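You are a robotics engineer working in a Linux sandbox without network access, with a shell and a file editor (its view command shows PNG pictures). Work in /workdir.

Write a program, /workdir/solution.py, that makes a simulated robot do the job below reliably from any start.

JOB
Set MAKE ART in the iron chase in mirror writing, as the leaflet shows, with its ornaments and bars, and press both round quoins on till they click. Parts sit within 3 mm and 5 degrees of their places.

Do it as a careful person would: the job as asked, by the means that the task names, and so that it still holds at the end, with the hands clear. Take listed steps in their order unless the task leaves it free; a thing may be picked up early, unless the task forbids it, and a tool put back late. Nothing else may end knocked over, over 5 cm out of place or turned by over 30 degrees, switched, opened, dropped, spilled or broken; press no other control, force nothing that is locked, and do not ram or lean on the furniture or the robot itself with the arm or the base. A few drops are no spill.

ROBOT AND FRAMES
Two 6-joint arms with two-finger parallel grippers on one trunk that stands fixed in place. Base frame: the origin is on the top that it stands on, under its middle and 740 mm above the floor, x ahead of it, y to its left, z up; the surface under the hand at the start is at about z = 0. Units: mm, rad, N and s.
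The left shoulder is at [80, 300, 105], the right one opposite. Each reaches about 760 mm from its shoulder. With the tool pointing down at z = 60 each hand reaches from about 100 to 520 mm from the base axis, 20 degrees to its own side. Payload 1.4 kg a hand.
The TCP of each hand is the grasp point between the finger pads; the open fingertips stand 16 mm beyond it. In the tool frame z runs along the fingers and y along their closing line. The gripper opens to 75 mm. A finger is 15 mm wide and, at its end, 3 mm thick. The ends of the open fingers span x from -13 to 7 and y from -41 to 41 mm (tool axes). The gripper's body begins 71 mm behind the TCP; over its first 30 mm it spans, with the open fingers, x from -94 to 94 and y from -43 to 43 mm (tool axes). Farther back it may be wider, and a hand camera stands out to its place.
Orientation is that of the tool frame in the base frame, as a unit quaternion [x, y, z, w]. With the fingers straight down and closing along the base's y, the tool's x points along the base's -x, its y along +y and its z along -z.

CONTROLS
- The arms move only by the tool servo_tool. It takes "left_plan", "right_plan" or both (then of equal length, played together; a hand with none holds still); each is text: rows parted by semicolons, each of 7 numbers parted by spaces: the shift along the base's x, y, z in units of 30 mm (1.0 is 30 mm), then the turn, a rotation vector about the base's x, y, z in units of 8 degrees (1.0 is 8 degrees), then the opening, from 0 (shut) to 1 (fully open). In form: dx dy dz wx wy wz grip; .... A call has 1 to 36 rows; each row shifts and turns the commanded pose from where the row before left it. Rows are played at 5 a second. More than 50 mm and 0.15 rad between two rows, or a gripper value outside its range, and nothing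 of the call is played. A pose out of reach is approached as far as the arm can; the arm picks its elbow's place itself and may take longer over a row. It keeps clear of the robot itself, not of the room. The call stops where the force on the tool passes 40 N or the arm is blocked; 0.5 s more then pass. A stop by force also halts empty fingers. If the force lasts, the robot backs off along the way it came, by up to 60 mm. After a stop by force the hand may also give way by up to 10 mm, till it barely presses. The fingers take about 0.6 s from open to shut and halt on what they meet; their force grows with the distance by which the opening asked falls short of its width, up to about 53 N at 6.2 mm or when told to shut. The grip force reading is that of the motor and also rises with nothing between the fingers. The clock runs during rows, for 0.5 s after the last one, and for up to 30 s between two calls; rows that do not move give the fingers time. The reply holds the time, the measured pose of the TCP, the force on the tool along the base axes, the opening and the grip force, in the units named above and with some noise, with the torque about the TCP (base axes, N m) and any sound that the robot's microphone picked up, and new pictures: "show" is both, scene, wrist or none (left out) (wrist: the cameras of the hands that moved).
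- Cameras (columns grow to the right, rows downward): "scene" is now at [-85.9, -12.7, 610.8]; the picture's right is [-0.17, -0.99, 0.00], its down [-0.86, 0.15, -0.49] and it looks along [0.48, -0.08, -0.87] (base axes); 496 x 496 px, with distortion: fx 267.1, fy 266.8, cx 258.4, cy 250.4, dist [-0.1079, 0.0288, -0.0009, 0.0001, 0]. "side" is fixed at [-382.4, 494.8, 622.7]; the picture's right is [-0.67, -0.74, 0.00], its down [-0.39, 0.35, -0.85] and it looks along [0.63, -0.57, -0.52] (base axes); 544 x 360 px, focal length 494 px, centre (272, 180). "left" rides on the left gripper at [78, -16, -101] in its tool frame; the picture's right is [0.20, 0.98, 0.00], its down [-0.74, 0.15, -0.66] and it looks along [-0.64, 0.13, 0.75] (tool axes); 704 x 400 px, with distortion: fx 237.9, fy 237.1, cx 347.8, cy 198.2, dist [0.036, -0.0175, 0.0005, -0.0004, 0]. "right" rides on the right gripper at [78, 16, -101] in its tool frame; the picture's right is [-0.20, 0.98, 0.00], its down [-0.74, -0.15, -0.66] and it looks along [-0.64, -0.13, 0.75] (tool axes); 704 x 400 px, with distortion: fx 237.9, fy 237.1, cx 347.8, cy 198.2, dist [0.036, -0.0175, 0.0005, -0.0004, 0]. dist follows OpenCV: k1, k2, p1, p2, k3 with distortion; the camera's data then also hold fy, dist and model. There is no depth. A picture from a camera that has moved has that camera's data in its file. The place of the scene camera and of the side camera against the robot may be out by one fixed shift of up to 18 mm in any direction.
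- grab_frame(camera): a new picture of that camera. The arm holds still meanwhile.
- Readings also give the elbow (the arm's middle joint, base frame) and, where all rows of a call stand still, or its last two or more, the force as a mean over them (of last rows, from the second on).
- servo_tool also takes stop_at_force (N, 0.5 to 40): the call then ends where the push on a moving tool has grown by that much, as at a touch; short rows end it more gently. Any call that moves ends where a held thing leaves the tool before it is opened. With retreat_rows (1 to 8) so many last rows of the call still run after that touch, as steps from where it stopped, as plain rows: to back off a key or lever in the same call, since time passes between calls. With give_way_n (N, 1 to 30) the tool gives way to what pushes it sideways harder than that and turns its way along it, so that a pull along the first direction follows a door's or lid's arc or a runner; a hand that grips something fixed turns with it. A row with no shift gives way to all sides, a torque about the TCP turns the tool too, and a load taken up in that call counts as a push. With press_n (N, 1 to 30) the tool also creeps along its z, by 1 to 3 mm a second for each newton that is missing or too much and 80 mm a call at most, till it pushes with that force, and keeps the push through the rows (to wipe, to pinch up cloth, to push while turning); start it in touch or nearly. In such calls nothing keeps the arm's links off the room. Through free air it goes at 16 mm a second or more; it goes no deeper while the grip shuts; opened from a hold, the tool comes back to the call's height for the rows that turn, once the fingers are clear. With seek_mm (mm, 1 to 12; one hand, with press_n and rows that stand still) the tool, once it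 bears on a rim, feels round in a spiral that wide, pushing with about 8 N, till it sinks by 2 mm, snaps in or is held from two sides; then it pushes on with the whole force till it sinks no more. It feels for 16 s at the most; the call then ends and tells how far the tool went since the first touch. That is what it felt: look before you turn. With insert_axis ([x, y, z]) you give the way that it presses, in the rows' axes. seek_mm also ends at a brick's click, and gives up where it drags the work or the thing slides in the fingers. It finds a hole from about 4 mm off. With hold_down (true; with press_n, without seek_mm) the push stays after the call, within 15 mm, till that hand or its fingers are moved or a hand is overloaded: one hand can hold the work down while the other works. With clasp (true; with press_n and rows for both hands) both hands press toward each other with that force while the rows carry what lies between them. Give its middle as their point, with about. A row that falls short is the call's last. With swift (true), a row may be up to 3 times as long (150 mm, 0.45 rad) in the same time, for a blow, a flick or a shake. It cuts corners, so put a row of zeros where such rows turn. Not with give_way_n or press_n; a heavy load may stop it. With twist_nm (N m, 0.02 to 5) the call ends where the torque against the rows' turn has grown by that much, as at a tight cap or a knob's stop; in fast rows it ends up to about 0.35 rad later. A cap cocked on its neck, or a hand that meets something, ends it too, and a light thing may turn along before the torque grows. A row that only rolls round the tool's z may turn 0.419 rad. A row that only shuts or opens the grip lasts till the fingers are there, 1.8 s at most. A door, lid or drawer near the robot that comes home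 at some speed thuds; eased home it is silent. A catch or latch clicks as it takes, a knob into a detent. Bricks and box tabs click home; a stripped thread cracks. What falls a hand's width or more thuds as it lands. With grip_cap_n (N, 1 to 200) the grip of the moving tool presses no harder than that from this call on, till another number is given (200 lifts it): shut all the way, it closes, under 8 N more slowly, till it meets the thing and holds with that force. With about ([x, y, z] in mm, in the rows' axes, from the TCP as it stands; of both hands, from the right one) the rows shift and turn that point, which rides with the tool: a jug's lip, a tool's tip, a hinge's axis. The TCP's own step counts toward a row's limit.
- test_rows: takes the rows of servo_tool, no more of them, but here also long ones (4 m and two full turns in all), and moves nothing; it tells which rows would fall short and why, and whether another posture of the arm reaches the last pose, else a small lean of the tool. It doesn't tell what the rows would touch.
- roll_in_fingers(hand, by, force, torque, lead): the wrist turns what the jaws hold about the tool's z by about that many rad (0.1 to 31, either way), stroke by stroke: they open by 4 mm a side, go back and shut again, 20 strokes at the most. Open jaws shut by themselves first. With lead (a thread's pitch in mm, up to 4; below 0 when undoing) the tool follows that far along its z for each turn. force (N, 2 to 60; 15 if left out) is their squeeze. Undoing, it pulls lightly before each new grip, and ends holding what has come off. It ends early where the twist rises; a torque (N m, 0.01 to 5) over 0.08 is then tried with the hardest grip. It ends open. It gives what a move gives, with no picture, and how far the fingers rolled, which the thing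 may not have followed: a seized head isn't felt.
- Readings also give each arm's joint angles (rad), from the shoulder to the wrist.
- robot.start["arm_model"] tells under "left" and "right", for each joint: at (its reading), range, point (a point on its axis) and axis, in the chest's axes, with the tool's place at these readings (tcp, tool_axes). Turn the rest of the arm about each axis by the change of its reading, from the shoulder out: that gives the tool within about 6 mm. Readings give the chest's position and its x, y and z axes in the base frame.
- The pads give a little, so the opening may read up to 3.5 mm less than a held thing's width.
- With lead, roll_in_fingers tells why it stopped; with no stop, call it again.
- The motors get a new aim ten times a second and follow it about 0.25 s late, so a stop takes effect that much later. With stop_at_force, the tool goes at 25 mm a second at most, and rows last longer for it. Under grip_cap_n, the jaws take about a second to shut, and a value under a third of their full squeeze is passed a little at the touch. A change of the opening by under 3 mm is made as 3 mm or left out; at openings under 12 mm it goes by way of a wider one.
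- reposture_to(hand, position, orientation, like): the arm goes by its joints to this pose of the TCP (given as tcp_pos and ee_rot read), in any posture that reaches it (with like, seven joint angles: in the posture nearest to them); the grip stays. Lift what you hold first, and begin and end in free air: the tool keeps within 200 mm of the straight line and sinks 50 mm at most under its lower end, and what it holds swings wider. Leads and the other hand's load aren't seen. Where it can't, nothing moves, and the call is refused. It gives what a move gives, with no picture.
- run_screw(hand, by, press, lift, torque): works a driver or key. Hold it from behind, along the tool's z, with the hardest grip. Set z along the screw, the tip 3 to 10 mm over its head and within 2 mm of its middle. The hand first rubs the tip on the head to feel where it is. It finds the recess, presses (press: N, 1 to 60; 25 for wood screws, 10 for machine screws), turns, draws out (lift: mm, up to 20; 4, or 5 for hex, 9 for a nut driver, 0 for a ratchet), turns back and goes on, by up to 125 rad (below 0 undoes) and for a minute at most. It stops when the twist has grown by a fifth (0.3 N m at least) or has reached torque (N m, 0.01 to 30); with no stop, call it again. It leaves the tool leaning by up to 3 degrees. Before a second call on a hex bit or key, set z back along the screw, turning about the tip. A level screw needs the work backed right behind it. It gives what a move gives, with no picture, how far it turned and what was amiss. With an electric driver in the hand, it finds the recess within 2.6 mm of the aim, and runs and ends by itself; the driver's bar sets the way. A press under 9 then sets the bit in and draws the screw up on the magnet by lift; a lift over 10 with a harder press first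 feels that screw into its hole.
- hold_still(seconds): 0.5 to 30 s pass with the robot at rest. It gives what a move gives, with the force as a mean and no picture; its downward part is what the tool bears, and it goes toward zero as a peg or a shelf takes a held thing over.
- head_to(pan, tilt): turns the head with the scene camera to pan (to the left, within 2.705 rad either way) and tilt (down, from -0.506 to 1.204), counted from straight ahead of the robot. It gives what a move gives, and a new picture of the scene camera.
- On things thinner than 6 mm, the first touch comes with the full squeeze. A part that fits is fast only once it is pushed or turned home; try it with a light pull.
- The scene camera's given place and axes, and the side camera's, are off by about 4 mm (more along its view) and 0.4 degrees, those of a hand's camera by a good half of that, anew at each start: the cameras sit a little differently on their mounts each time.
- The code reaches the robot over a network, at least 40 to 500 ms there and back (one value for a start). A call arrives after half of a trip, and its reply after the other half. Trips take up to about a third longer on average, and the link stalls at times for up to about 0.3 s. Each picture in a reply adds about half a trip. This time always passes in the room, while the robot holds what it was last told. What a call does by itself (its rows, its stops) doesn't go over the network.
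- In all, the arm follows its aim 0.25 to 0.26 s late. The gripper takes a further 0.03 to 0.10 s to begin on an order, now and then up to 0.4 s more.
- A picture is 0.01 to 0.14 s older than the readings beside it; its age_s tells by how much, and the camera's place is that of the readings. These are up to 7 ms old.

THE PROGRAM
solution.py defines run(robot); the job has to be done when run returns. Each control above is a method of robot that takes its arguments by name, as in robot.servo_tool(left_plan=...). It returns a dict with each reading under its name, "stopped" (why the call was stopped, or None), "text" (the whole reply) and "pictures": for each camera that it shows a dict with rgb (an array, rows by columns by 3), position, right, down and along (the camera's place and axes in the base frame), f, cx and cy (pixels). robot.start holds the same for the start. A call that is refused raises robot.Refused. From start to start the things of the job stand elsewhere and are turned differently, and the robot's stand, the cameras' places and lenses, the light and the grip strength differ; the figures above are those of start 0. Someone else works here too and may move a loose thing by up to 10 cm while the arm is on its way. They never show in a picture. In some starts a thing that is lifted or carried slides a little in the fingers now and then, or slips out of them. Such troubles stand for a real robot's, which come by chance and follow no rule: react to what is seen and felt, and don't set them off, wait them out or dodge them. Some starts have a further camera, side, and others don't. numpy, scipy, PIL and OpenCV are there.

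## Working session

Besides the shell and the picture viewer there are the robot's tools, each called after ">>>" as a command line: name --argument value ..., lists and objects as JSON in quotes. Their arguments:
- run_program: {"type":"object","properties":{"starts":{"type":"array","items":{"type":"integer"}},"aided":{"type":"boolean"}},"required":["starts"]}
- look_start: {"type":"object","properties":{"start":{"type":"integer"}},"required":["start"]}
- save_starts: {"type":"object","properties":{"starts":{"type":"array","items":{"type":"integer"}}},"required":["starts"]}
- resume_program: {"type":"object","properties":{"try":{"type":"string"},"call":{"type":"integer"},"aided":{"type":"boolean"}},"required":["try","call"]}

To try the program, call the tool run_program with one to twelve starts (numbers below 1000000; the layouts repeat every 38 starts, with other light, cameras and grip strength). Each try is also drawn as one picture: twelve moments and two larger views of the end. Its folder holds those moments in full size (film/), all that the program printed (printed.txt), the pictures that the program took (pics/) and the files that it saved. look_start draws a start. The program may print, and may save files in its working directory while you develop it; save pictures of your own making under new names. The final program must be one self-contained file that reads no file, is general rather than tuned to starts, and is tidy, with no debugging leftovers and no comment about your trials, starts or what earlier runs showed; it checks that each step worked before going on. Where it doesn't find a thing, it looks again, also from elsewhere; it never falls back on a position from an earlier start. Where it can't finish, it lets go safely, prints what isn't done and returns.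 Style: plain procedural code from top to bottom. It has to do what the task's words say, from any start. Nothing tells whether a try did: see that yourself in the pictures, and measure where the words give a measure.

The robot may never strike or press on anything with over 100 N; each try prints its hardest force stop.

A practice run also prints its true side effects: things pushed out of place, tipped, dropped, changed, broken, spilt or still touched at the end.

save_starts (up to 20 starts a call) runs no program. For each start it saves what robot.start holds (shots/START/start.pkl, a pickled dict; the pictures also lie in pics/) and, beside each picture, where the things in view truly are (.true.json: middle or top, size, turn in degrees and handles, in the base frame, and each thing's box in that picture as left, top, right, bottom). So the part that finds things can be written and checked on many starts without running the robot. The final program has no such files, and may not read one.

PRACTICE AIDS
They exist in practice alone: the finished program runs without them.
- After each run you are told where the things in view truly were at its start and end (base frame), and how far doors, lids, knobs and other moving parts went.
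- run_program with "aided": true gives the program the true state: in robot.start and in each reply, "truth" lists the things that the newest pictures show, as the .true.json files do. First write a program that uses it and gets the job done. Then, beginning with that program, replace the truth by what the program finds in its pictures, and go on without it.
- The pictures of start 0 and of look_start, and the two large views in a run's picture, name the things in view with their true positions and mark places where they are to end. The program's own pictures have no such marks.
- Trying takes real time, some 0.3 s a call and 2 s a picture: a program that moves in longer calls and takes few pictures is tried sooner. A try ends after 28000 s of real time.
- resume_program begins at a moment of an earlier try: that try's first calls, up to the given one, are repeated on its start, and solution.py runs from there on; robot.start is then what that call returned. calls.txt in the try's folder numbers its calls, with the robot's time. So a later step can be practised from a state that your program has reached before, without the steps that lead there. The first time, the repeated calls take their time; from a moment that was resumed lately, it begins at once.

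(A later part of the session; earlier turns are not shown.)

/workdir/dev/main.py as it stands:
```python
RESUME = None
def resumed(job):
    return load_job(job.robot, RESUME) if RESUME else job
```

>>> run_program --starts '[2046,2047,2048,2049,2050,2051,2052,2053,2054,2055,2056,2057]'

```text
start 2046: the program ran to its end; ended at 1530 s after 846 calls; force stops 0; side effects: none; picture: runs/058_start2046/film.png
truly, at the start (base frame, mm): iron chase middle [338.0, 57.0, 8.0], turned -132.0 degrees; letter m block middle [529.0, 88.0, 12.0], turned 118.0 degrees; letter a block middle [418.0, 416.0, 12.0], turned 72.0 degrees; letter k block middle [477.0, 11.0, 12.0], turned 102.0 degrees; letter e block middle [628.0, 197.0, 12.0], turned 148.0 degrees; diamond ornament block middle [264.0, 181.0, 12.0], turned -62.0 degrees; letter a block middle [505.0, 257.0, 12.0], turned -61.0 degrees; letter r block middle [664.0, 271.0, 12.0], turned -179.0 degrees; letter t block middle [376.0, 507.0, 12.0], turned 122.0 degrees; tree ornament block middle [413.0, 214.0, 12.0], turned -37.0 degrees; long spacing bar middle [117.0, 71.0, 7.0], turned 44.0 degrees; long spacing bar middle [241.0, 274.0, 7.0], turned -110.0 degrees; side bar middle [168.0, -179.0, 7.0], turned 75.0 degrees; round quoin middle [251.0, -82.0, 10.0], turned 86.0 degrees; round quoin middle [402.0, -75.0, 10.0], turned 92.0 degrees; leaflet middle [511.0, -175.0, 133.0], turned -131.0 degrees
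truly, at the end (base frame, mm): iron chase middle [338.0, 57.0, 8.0], turned -132.0 degrees; letter m block middle [328.0, -27.0, 17.0], turned -132.0 degrees; letter a block middle [353.0, 1.0, 17.0], turned -132.0 degrees; letter k block middle [375.0, 25.0, 17.0], turned -132.0 degrees; letter e block middle [396.0, 48.0, 17.0], turned -132.0 degrees; diamond ornament block middle [280.0, 3.0, 17.0], turned 48.0 degrees; letter a block middle [298.0, 23.0, 17.0], turned -132.0 degrees; letter r block middle [320.0, 48.0, 17.0], turned -132.0 degrees; letter t block middle [341.0, 71.0, 17.0], turned -132.0 degrees; tree ornament block middle [357.0, 89.0, 17.0], turned -132.0 degrees; long spacing bar middle [298.0, 66.0, 12.0], turned 48.0 degrees; long spacing bar middle [340.0, 28.0, 12.0], turned 48.0 degrees; side bar middle [385.0, 88.0, 12.0], turned 137.0 degrees; round quoin middle [399.0, 104.0, 15.0], turned 103.0 degrees; round quoin middle [282.0, 80.0, 15.0], turned -60.0 degrees; leaflet middle [511.0, -180.0, 133.0], turned -129.0 degrees
Trying again: lost sight of the A
Trying again: the T slipped out of the fingers
Trying again: the T was laid aside and has to be read anew
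The form is set and both quoins have clicked.

start 2047: the program ran to its end; ended at 1428 s after 843 calls; force stops 0; side effects: none; picture: runs/058_start2047/film.png
truly, at the start (base frame, mm): iron chase middle [349.0, -140.0, 8.0], turned -90.0 degrees; letter m block middle [257.0, 2.0, 12.0], turned 84.0 degrees; letter a block middle [480.0, 131.0, 12.0], turned -97.0 degrees; letter k block middle [397.0, 245.0, 12.0], turned -37.0 degrees; letter e block middle [222.0, -181.0, 12.0], turned 6.0 degrees; diamond ornament block middle [255.0, 193.0, 12.0], turned 29.0 degrees; letter a block middle [409.0, 65.0, 12.0], turned -70.0 degrees; letter r block middle [485.0, -120.0, 12.0], turned 58.0 degrees; letter t block middle [342.0, 83.0, 12.0], turned 90.0 degrees; tree ornament block middle [264.0, 123.0, 12.0], turned -164.0 degrees; long spacing bar middle [123.0, -78.0, 7.0], turned 22.0 degrees; long spacing bar middle [388.0, -363.0, 7.0], turned 86.0 degrees; side bar middle [284.0, -463.0, 7.0], turned 41.0 degrees; round quoin middle [236.0, -253.0, 10.0], turned 91.0 degrees; round quoin middle [206.0, -360.0, 10.0], turned -146.0 degrees; leaflet middle [642.0, -195.0, 133.0], turned -93.0 degrees
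truly, at the end (base frame, mm): iron chase middle [349.0, -140.0, 8.0], turned -90.0 degrees; letter m block middle [398.0, -209.0, 17.0], turned -90.0 degrees; letter a block middle [342.0, -192.0, 17.0], turned -90.0 degrees; letter k block middle [398.0, -138.0, 17.0], turned -90.0 degrees; letter e block middle [398.0, -108.0, 17.0], turned -90.0 degrees; diamond ornament block middle [342.0, -219.0, 17.0], turned -90.0 degrees; letter a block middle [398.0, -172.0, 17.0], turned -90.0 degrees; letter r block middle [342.0, -159.0, 17.0], turned -90.0 degrees; letter t block middle [342.0, -128.0, 17.0], turned -90.0 degrees; tree ornament block middle [342.0, -103.0, 17.0], turned -90.0 degrees; long spacing bar middle [314.0, -160.0, 12.0], turned 90.0 degrees; long spacing bar middle [370.0, -161.0, 12.0], turned -90.0 degrees; side bar middle [364.0, -85.0, 12.0], turned -1.0 degrees; round quoin middle [363.0, -65.0, 15.0], turned 119.0 degrees; round quoin middle [292.0, -160.0, 15.0], turned -175.0 degrees
The form is set and both quoins have clicked.

start 2048: the program ran to its end; ended at 2517 s after 1271 calls; force stops 0; side effects: none; picture: runs/058_start2048/film.png
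truly, at the start (base frame, mm): iron chase middle [357.0, 154.0, 8.0], turned -88.0 degrees; letter m block middle [254.0, 342.0, 12.0], turned -9.0 degrees; letter a block middle [498.0, 63.0, 12.0], turned 58.0 degrees; letter k block middle [174.0, 592.0, 12.0], turned -135.0 degrees; letter e block middle [288.0, 488.0, 12.0], turned -38.0 degrees; diamond ornament block middle [441.0, 404.0, 12.0], turned 107.0 degrees; letter a block middle [158.0, 215.0, 12.0], turned 129.0 degrees; letter r block middle [521.0, 444.0, 12.0], turned 101.0 degrees; letter t block middle [508.0, 521.0, 12.0], turned -87.0 degrees; tree ornament block middle [403.0, 341.0, 12.0], turned 143.0 degrees; long spacing bar middle [470.0, -153.0, 7.0], turned -85.0 degrees; long spacing bar middle [118.0, 137.0, 7.0], turned 21.0 degrees; side bar middle [405.0, -135.0, 7.0], turned 77.0 degrees; round quoin middle [190.0, 42.0, 10.0], turned 59.0 degrees; round quoin middle [300.0, -11.0, 10.0], turned -5.0 degrees; leaflet middle [657.0, 109.0, 133.0], turned -89.0 degrees
truly, at the end (base frame, mm): iron chase middle [360.0, 176.0, 8.0], turned -92.0 degrees; letter m block middle [407.0, 106.0, 17.0], turned -92.0 degrees; letter a block middle [408.0, 142.0, 17.0], turned -92.0 degrees; letter k block middle [409.0, 176.0, 17.0], turned -92.0 degrees; letter e block middle [410.0, 207.0, 17.0], turned -92.0 degrees; diamond ornament block middle [350.0, 97.0, 17.0], turned -92.0 degrees; letter a block middle [351.0, 124.0, 17.0], turned -92.0 degrees; letter r block middle [352.0, 157.0, 17.0], turned -92.0 degrees; letter t block middle [353.0, 188.0, 17.0], turned -92.0 degrees; tree ornament block middle [342.0, 342.0, 12.0], turned -90.0 degrees; long spacing bar middle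 [322.0, 158.0, 12.0], turned -90.0 degrees; long spacing bar middle [380.0, 155.0, 12.0], turned -92.0 degrees; side bar middle [226.0, 348.0, 7.0], turned 31.0 degrees; round quoin middle [190.0, 42.0, 10.0], turned 59.0 degrees; round quoin middle [300.0, -11.0, 10.0], turned -5.0 degrees
Trying again: the long bar slipped out of the fingers
Trying again: the long bar was laid aside and has to be read anew
Trying again: lost sight of the chase
Trying again: the side bar was laid aside and has to be read anew
Trying again: lost sight of the tree
Trying again: the tree was laid aside and has to be read anew
Trying again: found no way to take the tree
Trying again: found no way to take the tree
Trying again: found no way to take the tree
Trying again: found no way to take the tree
Trying again: found no way to take the tree
Trying again: found no way to take the tree
Trying again: found no way to take the tree
Trying again: found no way to take the tree
Trying again: found no way to take the tree
Trying again: found no way to take the tree
Trying again: found no way to take the tree
Trying again: found no way to take the tree
Trying again: found no way to take the tree
Trying again: found no way to take the tree
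Trying again: found no way to take the tree
Trying again: found no way to take the tree
Trying again: found no way to take the tree
Trying again: found no way to take the tree
Trying again: found no way to take the tree
Stopped: too many setbacks
Not done: the tree of place 10
Not done: the long bar of place 11
Not done: the side bar of place 12
Not done: the quoin of place 13
Not done: the quoin of place 14

start 2049: the program ran to its end; ended at 1333 s after 752 calls; force stops 0; side effects: none; picture: runs/058_start2049/film.png
truly, at the start (base frame, mm): iron chase middle [347.0, -2.0, 8.0], turned -87.0 degrees; letter m block middle [236.0, 170.0, 12.0], turned 24.0 degrees; letter a block middle [520.0, 245.0, 12.0], turned -1.0 degrees; letter k block middle [358.0, 182.0, 12.0], turned -27.0 degrees; letter e block middle [448.0, 193.0, 12.0], turned 31.0 degrees; diamond ornament block middle [113.0, -54.0, 12.0], turned -114.0 degrees; letter a block middle [374.0, 380.0, 12.0], turned 60.0 degrees; letter r block middle [500.0, 72.0, 12.0], turned -123.0 degrees; letter t block middle [343.0, 300.0, 12.0], turned 18.0 degrees; tree ornament block middle [187.0, -22.0, 12.0], turned 67.0 degrees; long spacing bar middle [198.0, -285.0, 7.0], turned -125.0 degrees; long spacing bar middle [348.0, -311.0, 7.0], turned -36.0 degrees; side bar middle [462.0, -245.0, 7.0], turned 93.0 degrees; round quoin middle [117.0, -118.0, 10.0], turned 5.0 degrees; round quoin middle [335.0, -202.0, 10.0], turned 10.0 degrees; ink tin middle [699.0, 320.0, 28.0], turned 0.0 degrees
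truly, at the end (base frame, mm): iron chase middle [347.0, -2.0, 8.0], turned -87.0 degrees; letter m block middle [400.0, -68.0, 17.0], turned -87.0 degrees; letter a block middle [343.0, -55.0, 17.0], turned -87.0 degrees; letter k block middle [396.0, 2.0, 17.0], turned -87.0 degrees; letter e block middle [394.0, 33.0, 17.0], turned -87.0 degrees; diamond ornament block middle [345.0, -81.0, 17.0], turned -87.0 degrees; letter a block middle [398.0, -31.0, 17.0], turned -87.0 degrees; letter r block middle [341.0, -22.0, 17.0], turned -87.0 degrees; letter t block middle [340.0, 9.0, 17.0], turned -87.0 degrees; tree ornament block middle [338.0, 34.0, 17.0], turned -87.0 degrees; long spacing bar middle [313.0, -25.0, 12.0], turned -87.0 degrees; long spacing bar middle [369.0, -22.0, 12.0], turned 93.0 degrees; side bar middle [359.0, 53.0, 12.0], turned -177.0 degrees; round quoin middle [357.0, 74.0, 15.0], turned 107.0 degrees; round quoin middle [292.0, -26.0, 15.0], turned -94.0 degrees
Trying again: lost sight of the E
The form is set and both quoins have clicked.

start 2050: the program ran to its end; ended at 1527 s after 814 calls; force stops 0; side effects: none; picture: runs/058_start2050/film.png
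truly, at the start (base frame, mm): iron chase middle [376.0, -269.0, 8.0], turned -7.0 degrees; letter m block middle [114.0, 96.0, 12.0], turned -156.0 degrees; letter a block middle [274.0, 136.0, 12.0], turned -148.0 degrees; letter k block middle [175.0, -46.0, 12.0], turned 44.0 degrees; letter e block middle [176.0, 53.0, 12.0], turned -15.0 degrees; diamond ornament block middle [141.0, -238.0, 12.0], turned 50.0 degrees; letter a block middle [400.0, 55.0, 12.0], turned -59.0 degrees; letter r block middle [507.0, -114.0, 12.0], turned -154.0 degrees; letter t block middle [429.0, -70.0, 12.0], turned -61.0 degrees; tree ornament block middle [289.0, -55.0, 12.0], turned 69.0 degrees; long spacing bar middle [440.0, -560.0, 7.0], turned -166.0 degrees; long spacing bar middle [163.0, -364.0, 7.0], turned -92.0 degrees; side bar middle [514.0, -432.0, 7.0], turned -92.0 degrees; round quoin middle [359.0, -403.0, 10.0], turned -34.0 degrees; round quoin middle [245.0, -400.0, 10.0], turned 108.0 degrees; ink tin middle [684.0, 220.0, 28.0], turned 0.0 degrees
truly, at the end (base frame, mm): iron chase middle [376.0, -269.0, 8.0], turned -7.0 degrees; letter m block middle [450.0, -229.0, 17.0], turned -7.0 degrees; letter a block middle [427.0, -282.0, 17.0], turned -7.0 degrees; letter k block middle [380.0, -220.0, 17.0], turned -7.0 degrees; letter e block middle [349.0, -217.0, 17.0], turned -7.0 degrees; diamond ornament block middle [454.0, -285.0, 17.0], turned -7.0 degrees; letter a block middle [413.0, -224.0, 17.0], turned -7.0 degrees; letter r block middle [394.0, -279.0, 17.0], turned -7.0 degrees; letter t block middle [363.0, -275.0, 17.0], turned -7.0 degrees; tree ornament block middle [338.0, -272.0, 17.0], turned -7.0 degrees; long spacing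 bar middle [399.0, -251.0, 12.0], turned 173.0 degrees; long spacing bar middle [392.0, -307.0, 12.0], turned -7.0 degrees; side bar middle [324.0, -248.0, 12.0], turned -97.0 degrees; round quoin middle [303.0, -247.0, 15.0], turned -105.0 degrees; round quoin middle [390.0, -328.0, 15.0], turned 125.0 degrees
The form is set and both quoins have clicked.

start 2051: the program ran to its end; ended at 1587 s after 766 calls; force stops 0; side effects: none; picture: runs/058_start2051/film.png
truly, at the start (base frame, mm): iron chase middle [349.0, 60.0, 8.0], turned -90.0 degrees; letter m block middle [195.0, 318.0, 12.0], turned 15.0 degrees; letter a block middle [450.0, 237.0, 12.0], turned -69.0 degrees; letter k block middle [322.0, 244.0, 12.0], turned 85.0 degrees; letter e block middle [184.0, 469.0, 12.0], turned 115.0 degrees; diamond ornament block middle [228.0, 202.0, 12.0], turned 90.0 degrees; letter a block middle [390.0, 331.0, 12.0], turned -5.0 degrees; letter r block middle [187.0, -34.0, 12.0], turned -171.0 degrees; letter t block middle [316.0, 378.0, 12.0], turned 142.0 degrees; tree ornament block middle [177.0, 54.0, 12.0], turned -35.0 degrees; long spacing bar middle [173.0, -141.0, 7.0], turned -66.0 degrees; long spacing bar middle [540.0, -221.0, 7.0], turned -82.0 degrees; side bar middle [330.0, -314.0, 7.0], turned 179.0 degrees; round quoin middle [428.0, -75.0, 10.0], turned -63.0 degrees; round quoin middle [345.0, -169.0, 10.0], turned 106.0 degrees; leaflet middle [645.0, 90.0, 133.0], turned -95.0 degrees
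truly, at the end (base frame, mm): iron chase middle [349.0, 60.0, 8.0], turned -90.0 degrees; letter m block middle [398.0, -9.0, 17.0], turned -90.0 degrees; letter a block middle [398.0, 28.0, 17.0], turned -90.0 degrees; letter k block middle [398.0, 62.0, 17.0], turned -90.0 degrees; letter e block middle [398.0, 92.0, 17.0], turned -90.0 degrees; diamond ornament block middle [342.0, -19.0, 17.0], turned 90.0 degrees; letter a block middle [342.0, 8.0, 17.0], turned -90.0 degrees; letter r block middle [342.0, 41.0, 17.0], turned -90.0 degrees; letter t block middle [342.0, 72.0, 17.0], turned -90.0 degrees; tree ornament block middle [342.0, 97.0, 17.0], turned -90.0 degrees; long spacing bar middle [370.0, 39.0, 12.0], turned -90.0 degrees; long spacing bar middle [314.0, 39.0, 12.0], turned 90.0 degrees; side bar middle [364.0, 115.0, 12.0], turned 179.0 degrees; round quoin middle [363.0, 135.0, 15.0], turned -116.0 degrees; round quoin middle [292.0, 40.0, 15.0], turned 52.0 degrees
The form is set and both quoins have clicked.

start 2052: the program ran to its end; ended at 1467 s after 859 calls; force stops 0; side effects: none; picture: runs/058_start2052/film.png
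truly, at the start (base frame, mm): iron chase middle [298.0, -64.0, 8.0], turned -91.0 degrees; letter m block middle [335.0, 153.0, 12.0], turned -42.0 degrees; letter a block middle [251.0, 150.0, 12.0], turned -35.0 degrees; letter k block middle [465.0, 21.0, 12.0], turned -44.0 degrees; letter e block middle [109.0, 126.0, 12.0], turned -25.0 degrees; diamond ornament block middle [522.0, 230.0, 12.0], turned -71.0 degrees; letter a block middle [167.0, 201.0, 12.0], turned -27.0 degrees; letter r block middle [154.0, -262.0, 12.0], turned -179.0 degrees; letter t block middle [242.0, 275.0, 12.0], turned 150.0 degrees; tree ornament block middle [106.0, -111.0, 12.0], turned 153.0 degrees; long spacing bar middle [216.0, -293.0, 7.0], turned -89.0 degrees; long spacing bar middle [238.0, -444.0, 7.0], turned -18.0 degrees; side bar middle [306.0, -255.0, 7.0], turned -41.0 degrees; round quoin middle [349.0, -362.0, 10.0], turned 40.0 degrees; round quoin middle [431.0, -172.0, 10.0], turned 85.0 degrees; ink tin middle [634.0, 370.0, 28.0], turned 0.0 degrees
truly, at the end (base frame, mm): iron chase middle [298.0, -64.0, 8.0], turned -91.0 degrees; letter m block middle [345.0, -134.0, 17.0], turned -91.0 degrees; letter a block middle [346.0, -97.0, 17.0], turned -91.0 degrees; letter k block middle [347.0, -64.0, 17.0], turned -91.0 degrees; letter e block middle [347.0, -33.0, 17.0], turned -91.0 degrees; diamond ornament block middle [289.0, -143.0, 17.0], turned -91.0 degrees; letter a block middle [290.0, -116.0, 17.0], turned -91.0 degrees; letter r block middle [290.0, -83.0, 17.0], turned -91.0 degrees; letter t block middle [291.0, -52.0, 17.0], turned -91.0 degrees; tree ornament block middle [291.0, -28.0, 17.0], turned -91.0 degrees; long spacing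 bar middle [262.0, -84.0, 12.0], turned -91.0 degrees; long spacing bar middle [318.0, -85.0, 12.0], turned 89.0 degrees; side bar middle [313.0, -10.0, 12.0], turned -2.0 degrees; round quoin middle [313.0, 11.0, 15.0], turned -179.0 degrees; round quoin middle [241.0, -84.0, 15.0], turned -38.0 degrees; ink tin middle [634.0, 370.0, 28.0], turned 0.0 degrees
The form is set and both quoins have clicked.

start 2053: the program ran to its end; ended at 1207 s after 768 calls; force stops 0; side effects: none; picture: runs/058_start2053/film.png
truly, at the start (base frame, mm): iron chase middle [323.0, 288.0, 8.0], turned 89.0 degrees; letter m block middle [355.0, 531.0, 12.0], turned -114.0 degrees; letter a block middle [421.0, 672.0, 12.0], turned -171.0 degrees; letter k block middle [163.0, 510.0, 12.0], turned -175.0 degrees; letter e block middle [276.0, 587.0, 12.0], turned 7.0 degrees; letter a block middle [394.0, 436.0, 12.0], turned -175.0 degrees; letter r block middle [190.0, 334.0, 12.0], turned 120.0 degrees; letter t block middle [304.0, 470.0, 12.0], turned 104.0 degrees; tree ornament block middle [439.0, 527.0, 12.0], turned 153.0 degrees; long spacing bar middle [399.0, -37.0, 7.0], turned 136.0 degrees; long spacing bar middle [196.0, 108.0, 7.0], turned -79.0 degrees; side bar middle [387.0, 93.0, 7.0], turned -102.0 degrees; round quoin middle [174.0, 257.0, 10.0], turned 129.0 degrees; round quoin middle [85.0, -45.0, 10.0], turned 158.0 degrees
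truly, at the end (base frame, mm): iron chase middle [323.0, 288.0, 8.0], turned 89.0 degrees; letter m block middle [275.0, 358.0, 17.0], turned 89.0 degrees; letter a block middle [331.0, 340.0, 17.0], turned 89.0 degrees; letter k block middle [274.0, 287.0, 17.0], turned 89.0 degrees; letter e block middle [273.0, 256.0, 17.0], turned 89.0 degrees; diamond ornament block middle [331.0, 367.0, 17.0], turned 89.0 degrees; letter a block middle [275.0, 321.0, 17.0], turned 89.0 degrees; letter r block middle [330.0, 307.0, 17.0], turned 89.0 degrees; letter t block middle [330.0, 276.0, 17.0], turned 89.0 degrees; tree ornament block middle [329.0, 251.0, 17.0], turned 89.0 degrees; long spacing bar middle [358.0, 308.0, 12.0], turned 89.0 degrees; long spacing bar middle [302.0, 309.0, 12.0], turned -91.0 degrees; side bar middle [307.0, 234.0, 12.0], turned -1.0 degrees; round quoin middle [380.0, 307.0, 15.0], turned 115.0 degrees; round quoin middle [308.0, 213.0, 15.0], turned 67.0 degrees; leaflet middle [586.0, 294.0, 133.0], turned -90.0 degrees
The form is set and both quoins have clicked.

start 2054: the program ran to its end; ended at 1768 s after 873 calls; force stops 0; side effects: none; picture: runs/058_start2054/film.png
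truly, at the start (base frame, mm): iron chase middle [349.0, -40.0, 8.0], turned -90.0 degrees; letter m block middle [392.0, 131.0, 12.0], turned 113.0 degrees; letter a block middle [171.0, 225.0, 12.0], turned -74.0 degrees; letter k block middle [465.0, 167.0, 12.0], turned 22.0 degrees; letter e block middle [301.0, 362.0, 12.0], turned 144.0 degrees; diamond ornament block middle [503.0, 69.0, 12.0], turned -51.0 degrees; letter a block middle [394.0, 298.0, 12.0], turned 57.0 degrees; letter r block middle [194.0, 291.0, 12.0], turned -172.0 degrees; letter t block middle [250.0, 159.0, 12.0], turned -135.0 degrees; tree ornament block middle [202.0, 73.0, 12.0], turned 163.0 degrees; long spacing bar middle [357.0, -242.0, 7.0], turned 37.0 degrees; long spacing bar middle [148.0, -4.0, 7.0], turned -27.0 degrees; side bar middle [435.0, -359.0, 7.0], turned 86.0 degrees; round quoin middle [489.0, -108.0, 10.0], turned 102.0 degrees; round quoin middle [327.0, -420.0, 10.0], turned -53.0 degrees; ink tin middle [699.0, 320.0, 28.0], turned 0.0 degrees
truly, at the end (base frame, mm): iron chase middle [349.0, -40.0, 8.0], turned -90.0 degrees; letter m block middle [398.0, -109.0, 17.0], turned -90.0 degrees; letter a block middle [342.0, -92.0, 17.0], turned -90.0 degrees; letter k block middle [398.0, -38.0, 17.0], turned -90.0 degrees; letter e block middle [398.0, -8.0, 17.0], turned -90.0 degrees; diamond ornament block middle [342.0, -119.0, 17.0], turned -90.0 degrees; letter a block middle [398.0, -72.0, 17.0], turned -90.0 degrees; letter r block middle [342.0, -59.0, 17.0], turned -90.0 degrees; letter t block middle [342.0, -28.0, 17.0], turned -90.0 degrees; tree ornament block middle [342.0, -3.0, 17.0], turned -90.0 degrees; long spacing bar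 middle [370.0, -61.0, 12.0], turned 90.0 degrees; long spacing bar middle [314.0, -61.0, 12.0], turned -90.0 degrees; side bar middle [363.0, 14.0, 12.0], turned 0.0 degrees; round quoin middle [292.0, -60.0, 15.0], turned 61.0 degrees; round quoin middle [363.0, 35.0, 15.0], turned 87.0 degrees
Trying again: lost sight of the quoin
The form is set and both quoins have clicked.

start 2055: the program ran to its end; ended at 1690 s after 938 calls; force stops 0; side effects: none; picture: runs/058_start2055/film.png
truly, at the start (base frame, mm): iron chase middle [313.0, 120.0, 8.0], turned -6.0 degrees; letter m block middle [133.0, 421.0, 12.0], turned 54.0 degrees; letter a block middle [322.0, 306.0, 12.0], turned 92.0 degrees; letter k block middle [389.0, 465.0, 12.0], turned 143.0 degrees; letter e block middle [487.0, 182.0, 12.0], turned -19.0 degrees; diamond ornament block middle [150.0, 329.0, 12.0], turned 103.0 degrees; letter a block middle [530.0, 404.0, 12.0], turned 66.0 degrees; letter r block middle [93.0, 112.0, 12.0], turned -9.0 degrees; letter t block middle [314.0, 485.0, 12.0], turned -51.0 degrees; tree ornament block middle [477.0, 20.0, 12.0], turned 25.0 degrees; long spacing bar middle [138.0, -153.0, 7.0], turned -107.0 degrees; long spacing bar middle [416.0, -290.0, 7.0], turned 154.0 degrees; side bar middle [291.0, -71.0, 7.0], turned -163.0 degrees; round quoin middle [450.0, -125.0, 10.0], turned 109.0 degrees; round quoin middle [471.0, -56.0, 10.0], turned 78.0 degrees; leaflet middle [647.0, 65.0, 133.0], turned -91.0 degrees
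truly, at the end (base frame, mm): iron chase middle [313.0, 120.0, 8.0], turned -6.0 degrees; letter m block middle [386.0, 161.0, 17.0], turned -6.0 degrees; letter a block middle [349.0, 165.0, 17.0], turned -6.0 degrees; letter k block middle [316.0, 169.0, 17.0], turned -6.0 degrees; letter e block middle [286.0, 172.0, 17.0], turned -6.0 degrees; diamond ornament block middle [390.0, 104.0, 17.0], turned -6.0 degrees; letter a block middle [364.0, 107.0, 17.0], turned -6.0 degrees; letter r block middle [331.0, 111.0, 17.0], turned -6.0 degrees; letter t block middle [300.0, 114.0, 17.0], turned -6.0 degrees; tree ornament block middle [276.0, 116.0, 17.0], turned -6.0 degrees; long spacing bar middle [335.0, 138.0, 12.0], turned -6.0 degrees; long spacing bar middle [329.0, 82.0, 12.0], turned 174.0 degrees; side bar middle [260.0, 140.0, 12.0], turned -96.0 degrees; round quoin middle [239.0, 142.0, 15.0], turned 6.0 degrees; round quoin middle [327.0, 61.0, 15.0], turned 93.0 degrees
The form is set and both quoins have clicked.

start 2056: the program ran to its end; ended at 1542 s after 862 calls; force stops 0; side effects: none; picture: runs/058_start2056/film.png
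truly, at the start (base frame, mm): iron chase middle [364.0, 12.0, 8.0], turned 146.0 degrees; letter m block middle [558.0, 315.0, 12.0], turned 114.0 degrees; letter a block middle [421.0, 445.0, 12.0], turned -90.0 degrees; letter k block middle [388.0, 205.0, 12.0], turned -35.0 degrees; letter e block middle [293.0, 225.0, 12.0], turned -112.0 degrees; diamond ornament block middle [384.0, 300.0, 12.0], turned -10.0 degrees; letter a block middle [596.0, 248.0, 12.0], turned -116.0 degrees; letter r block middle [259.0, 384.0, 12.0], turned -63.0 degrees; letter t block middle [640.0, 437.0, 12.0], turned 144.0 degrees; tree ornament block middle [531.0, 445.0, 12.0], turned -114.0 degrees; long spacing bar middle [99.0, -52.0, 7.0], turned -120.0 degrees; long spacing bar middle [175.0, -78.0, 7.0], turned 34.0 degrees; side bar middle [234.0, 152.0, 7.0], turned -57.0 degrees; round quoin middle [191.0, 80.0, 10.0], turned -66.0 degrees; round quoin middle [197.0, -221.0, 10.0], turned 65.0 degrees; leaflet middle [484.0, -220.0, 133.0], turned -134.0 degrees
truly, at the end (base frame, mm): iron chase middle [364.0, 12.0, 8.0], turned 146.0 degrees; letter m block middle [280.0, 10.0, 17.0], turned 146.0 degrees; letter a block middle [310.0, -11.0, 17.0], turned 146.0 degrees; letter k block middle [338.0, -30.0, 17.0], turned 146.0 degrees; letter e block middle [364.0, -47.0, 17.0], turned 146.0 degrees; diamond ornament block middle [303.0, 62.0, 17.0], turned 146.0 degrees; letter a block middle [325.0, 47.0, 17.0], turned 146.0 degrees; letter r block middle [352.0, 29.0, 17.0], turned 146.0 degrees; letter t block middle [378.0, 11.0, 17.0], turned 146.0 degrees; tree ornament block middle [399.0, -3.0, 17.0], turned 146.0 degrees; long spacing bar middle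 [335.0, 6.0, 12.0], turned -34.0 degrees; long spacing bar middle [367.0, 53.0, 12.0], turned 146.0 degrees; side bar middle [402.0, -30.0, 12.0], turned -125.0 degrees; round quoin middle [379.0, 70.0, 15.0], turned -45.0 degrees; round quoin middle [419.0, -42.0, 15.0], turned -138.0 degrees; leaflet middle [484.0, -220.0, 133.0], turned -134.0 degrees
Trying again: the A slipped out of the fingers
Trying again: lost sight of the long bar
The form is set and both quoins have clicked.

start 2057: the program ran to its end; ended at 1358 s after 896 calls; force stops 0; side effects: none; picture: runs/058_start2057/film.png
truly, at the start (base frame, mm): iron chase middle [303.0, 223.0, 8.0], turned -94.0 degrees; letter m block middle [402.0, 375.0, 12.0], turned 114.0 degrees; letter a block middle [362.0, 488.0, 12.0], turned 54.0 degrees; letter k block middle [239.0, 408.0, 12.0], turned 127.0 degrees; letter e block middle [444.0, 235.0, 12.0], turned -110.0 degrees; diamond ornament block middle [181.0, 474.0, 12.0], turned -32.0 degrees; letter a block middle [454.0, 535.0, 12.0], turned -34.0 degrees; letter r block middle [331.0, 639.0, 12.0], turned -144.0 degrees; letter t block middle [165.0, 378.0, 12.0], turned -41.0 degrees; tree ornament block middle [172.0, 249.0, 12.0], turned -63.0 degrees; long spacing bar middle [318.0, -24.0, 7.0], turned 160.0 degrees; long spacing bar middle [105.0, -30.0, 7.0], turned -126.0 degrees; side bar middle [89.0, 120.0, 7.0], turned -36.0 degrees; round quoin middle [279.0, 75.0, 10.0], turned 12.0 degrees; round quoin middle [329.0, -166.0, 10.0], turned 78.0 degrees; ink tin middle [634.0, 670.0, 28.0], turned 0.0 degrees
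truly, at the end (base frame, mm): iron chase middle [303.0, 223.0, 8.0], turned -94.0 degrees; letter m block middle [347.0, 151.0, 17.0], turned -94.0 degrees; letter a block middle [350.0, 188.0, 17.0], turned -94.0 degrees; letter k block middle [352.0, 221.0, 17.0], turned -94.0 degrees; letter e block middle [355.0, 252.0, 17.0], turned -94.0 degrees; diamond ornament block middle [290.0, 145.0, 17.0], turned -94.0 degrees; letter a block middle [292.0, 171.0, 17.0], turned -94.0 degrees; letter r block middle [295.0, 204.0, 17.0], turned -94.0 degrees; letter t block middle [297.0, 235.0, 17.0], turned -94.0 degrees; tree ornament block middle [299.0, 260.0, 17.0], turned -94.0 degrees; long spacing bar middle [323.0, 201.0, 12.0], turned -94.0 degrees; long spacing bar middle [267.0, 205.0, 12.0], turned -94.0 degrees; side bar middle [322.0, 276.0, 12.0], turned -5.0 degrees; round quoin middle [323.0, 297.0, 15.0], turned 30.0 degrees; round quoin middle [245.0, 207.0, 15.0], turned 153.0 degrees; leaflet middle [595.0, 221.0, 133.0], turned -94.0 degrees
The form is set and both quoins have clicked.
```

View /workdir/runs/058_start2048/film.png

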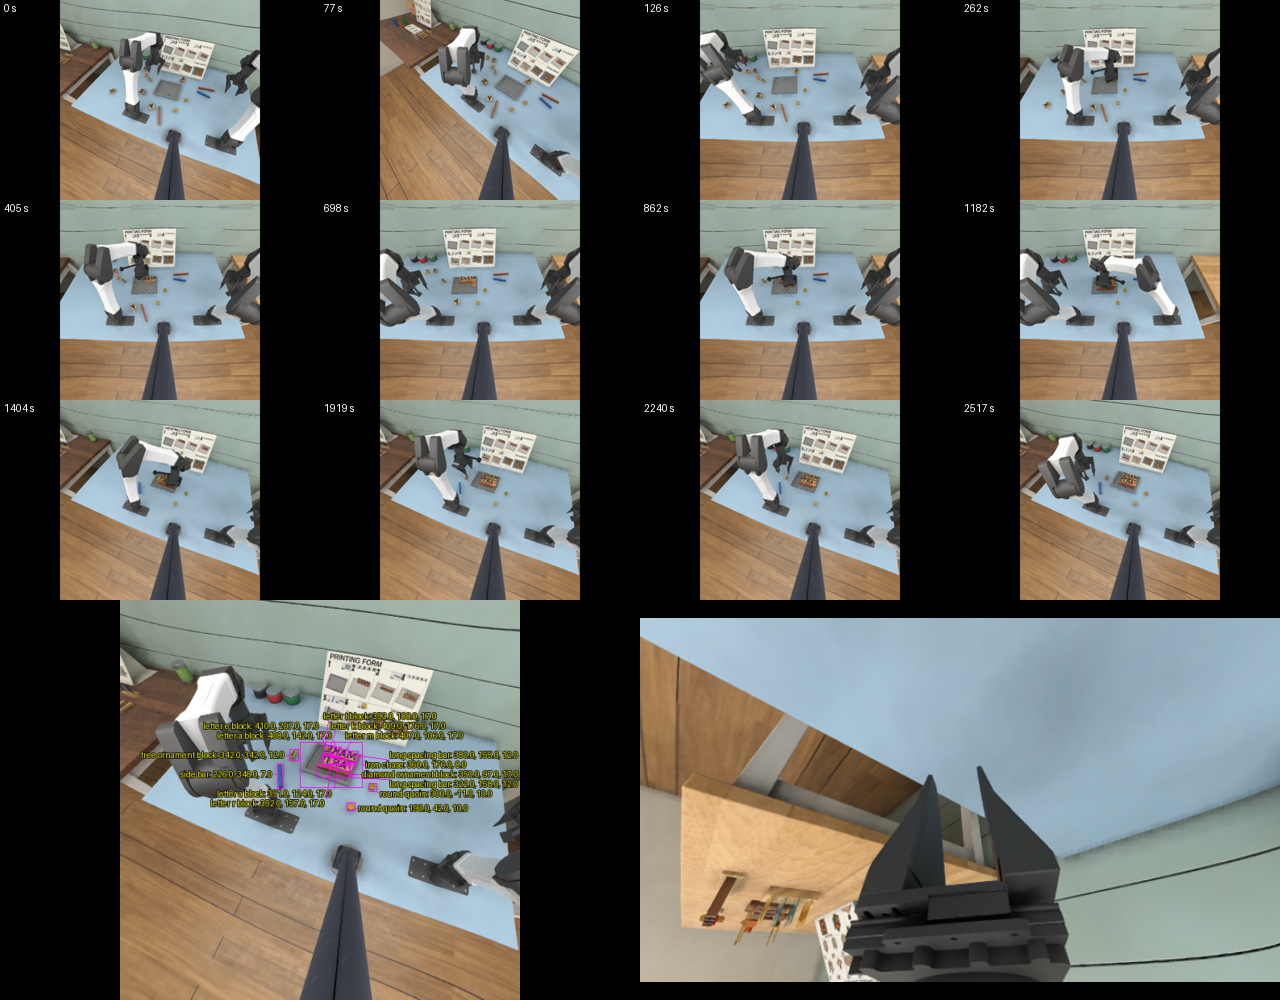

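```bash
cd /workdir; ls runs/058_start2048 runs/058_start2048/film; ls runs/058_start2048/pics | grep png | wc -l; head -c 1500 runs/058_start2048/calls.txt; grep -n -i -E "stopped|left the tool" runs/058_start2048/calls.txt | cut -c1-200 | head
```

```text
runs/058_start2048:
calls.txt
film
film.png
pics
printed.txt
solution.py

runs/058_start2048/film:
00_0s.png
01_77s.png
02_126s.png
03_262s.png
04_405s.png
05_698s.png
06_862s.png
07_1182s.png
08_1404s.png
09_1919s.png
10_2240s.png
11_2517s.png
334
1 0.6 s test_rows
2 0.7 s test_rows
3 4.1 s servo_tool
4 5.5 s servo_tool
5 5.7 s grab_frame
6 5.9 s test_rows
7 6.0 s test_rows
8 9.4 s servo_tool
9 10.8 s servo_tool
10 10.9 s grab_frame
11 12.2 s head_to
12 13.3 s test_rows
13 13.4 s test_rows
14 15.2 s servo_tool
15 15.4 s test_rows
16 15.5 s test_rows
17 22.1 s servo_tool
18 22.9 s servo_tool
19 26.1 s servo_tool
20 26.9 s servo_tool
21 30.9 s servo_tool
22 31.7 s servo_tool
23 34.9 s servo_tool
24 35.6 s servo_tool
25 38.5 s servo_tool
26 39.3 s servo_tool
27 39.5 s test_rows
28 39.6 s test_rows
29 46.6 s servo_tool
30 46.8 s test_rows
31 46.9 s test_rows
32 50.9 s servo_tool
33 51.7 s servo_tool
34 55.6 s servo_tool
35 56.4 s servo_tool
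36 62.2 s servo_tool
37 63.0 s servo_tool
38 66.6 s servo_tool
39 67.4 s servo_tool
40 70.5 s servo_tool
41 71.3 s servo_tool
42 72.3 s test_rows
43 72.4 s test_rows
44 76.0 s servo_tool
45 77.3 s head_to
46 79.4 s head_to
47 81.0 s head_to
48 81.2 s test_rows
49 81.3 s test_rows
50 84.0 s servo_tool
51 84.8 s servo_tool
52 85.7 s test_rows
53 85.8 s test_rows
54 89.2 s servo_tool
55 90.0 s servo_tool
56 90.9 s test_rows
57 91.0 s test_rows
58 96.0 s servo_tool
59 96.8 s servo_tool
60 102.1 s servo_tool
61 102.9 s servo_tool
62 103.4 s test_rows
63 103.5 s test_rows
64 105.9 s servo_tool
65 106.7 s servo_tool
66 107.1 s test_rows
67 107.2 s test_rows
68 112.0 s servo_tool
69 112.1 s test_rows
70 112.2 s test_rows
71 116.6 s servo_tool
72 117.5 s servo_tool
73 118.0 s test_rows
74 118.1 
```

```bash
cd /workdir; ls; wc -l src/* solution.py; cat runs/058_start2048/printed.txt | head -60; cmp solution.py /tmp/solution_058.py && echo same
```

```text
__pycache__
allt.pkl
build.sh
dev
fing.pkl
leaflets.pkl
parts.pkl
parts2.pkl
pics
rect.py
runs
shots
solution.py
src
start0
stats.py
t.sh
v
views.pkl
views2.pkl
    80 src/10_head.py
   124 src/20_geom.py
   238 src/30_edges.py
   145 src/40_room.py
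   319 src/50_move.py
   247 src/60_look.py
   334 src/70_find.py
   245 src/80_plan.py
   240 src/85_work.py
   113 src/87_quoin.py
   114 src/88_fallen.py
   193 src/90_run.py
  2353 solution.py
  4745 total
Trying again: the long bar slipped out of the fingers
Trying again: the long bar was laid aside and has to be read anew
Trying again: lost sight of the chase
Trying again: the side bar was laid aside and has to be read anew
Trying again: lost sight of the tree
Trying again: the tree was laid aside and has to be read anew
Trying again: found no way to take the tree
Trying again: found no way to take the tree
Trying again: found no way to take the tree
Trying again: found no way to take the tree
Trying again: found no way to take the tree
Trying again: found no way to take the tree
Trying again: found no way to take the tree
Trying again: found no way to take the tree
Trying again: found no way to take the tree
Trying again: found no way to take the tree
Trying again: found no way to take the tree
Trying again: found no way to take the tree
Trying again: found no way to take the tree
Trying again: found no way to take the tree
Trying again: found no way to take the tree
Trying again: found no way to take the tree
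Trying again: found no way to take the tree
Trying again: found no way to take the tree
Trying again: found no way to take the tree
Stopped: too many setbacks
Not done: the tree of place 10
Not done: the long bar of place 11
Not done: the side bar of place 12
Not done: the quoin of place 13
Not done: the quoin of place 14
same
```

```bash
cd /workdir; ls runs | tail -30; ls runs/058_start2048; cat dev/meas.py; cat build.sh
```

```text
055_start3046
055_start3047
056_start3031
056_start3033
056_start3035
056_start3048
056_start3049
056_start3050
056_start3051
056_start3052
057_start3050
057_start3053
057_start3054
057_start3055
057_start3056
057_start3057
057_start3058
057_start3059
058_start2046
058_start2047
058_start2048
058_start2049
058_start2050
058_start2051
058_start2052
058_start2053
058_start2054
058_start2055
058_start2056
058_start2057
calls.txt
film
film.png
pics
printed.txt
solution.py
import numpy as np, itertools, sys
P={'m':[(68.5,48.8,0)],'a':[(31.5,48.8,0),(51.5,-7.2,0)],'k':[(-2,48.8,0)],'e':[(-32.5,48.8,0)],'d':[(78.5,-7.2,0)],'r':[(18.5,-7.2,0)],'t':[(-12.5,-7.2,0)],'tree':[(-37.5,-7.2,0)],'l':[(20.5,20.8,0),(20.5,-35.2,0)],'s':[(-54.5,14.8,90)],'q':[(-75.5,14.2,0),(20.5,-56.8,0)]}
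ORDER='m a k e d a r t tree l l s q q'.split()
for row in open(sys.argv[1]):
    if not row.strip(): continue
    name,rest=row.split(':'); v=np.array(rest.replace(';',' ').split(),float).reshape(15,3)
    c=v[0]; a=np.radians(c[2]); R=np.array([[np.cos(a),np.sin(a)],[-np.sin(a),np.cos(a)]])
    wd=wa=0; used=set()
    for k,p in zip(ORDER,v[1:]):
        l=R@(p[:2]-c[:2]); d,i=min((np.hypot(*(l-t[:2])),i) for i,t in enumerate(np.array(P[k])))
        assert (k,i) not in used; used.add((k,i))
        per=180 if k in 'd l s'.split() else 360
        an=0 if k=='q' else abs((p[2]-c[2]-P[k][i][2]+per/2)%per-per/2)
        wd=max(wd,d); wa=max(wa,an)
    print(name,'worst %.1f mm %.0f deg'%(wd,wa))
#!/bin/bash
# usage: build.sh dev/main.py  (dev build)  |  build.sh final
cd /workdir
if [ "$1" = final ]; then cat src/*.py | grep -v '#D$' > solution.py; else cat src/*.py dev/hooks.py "$@" > solution.py; fi
python3 -m py_compile solution.py
```

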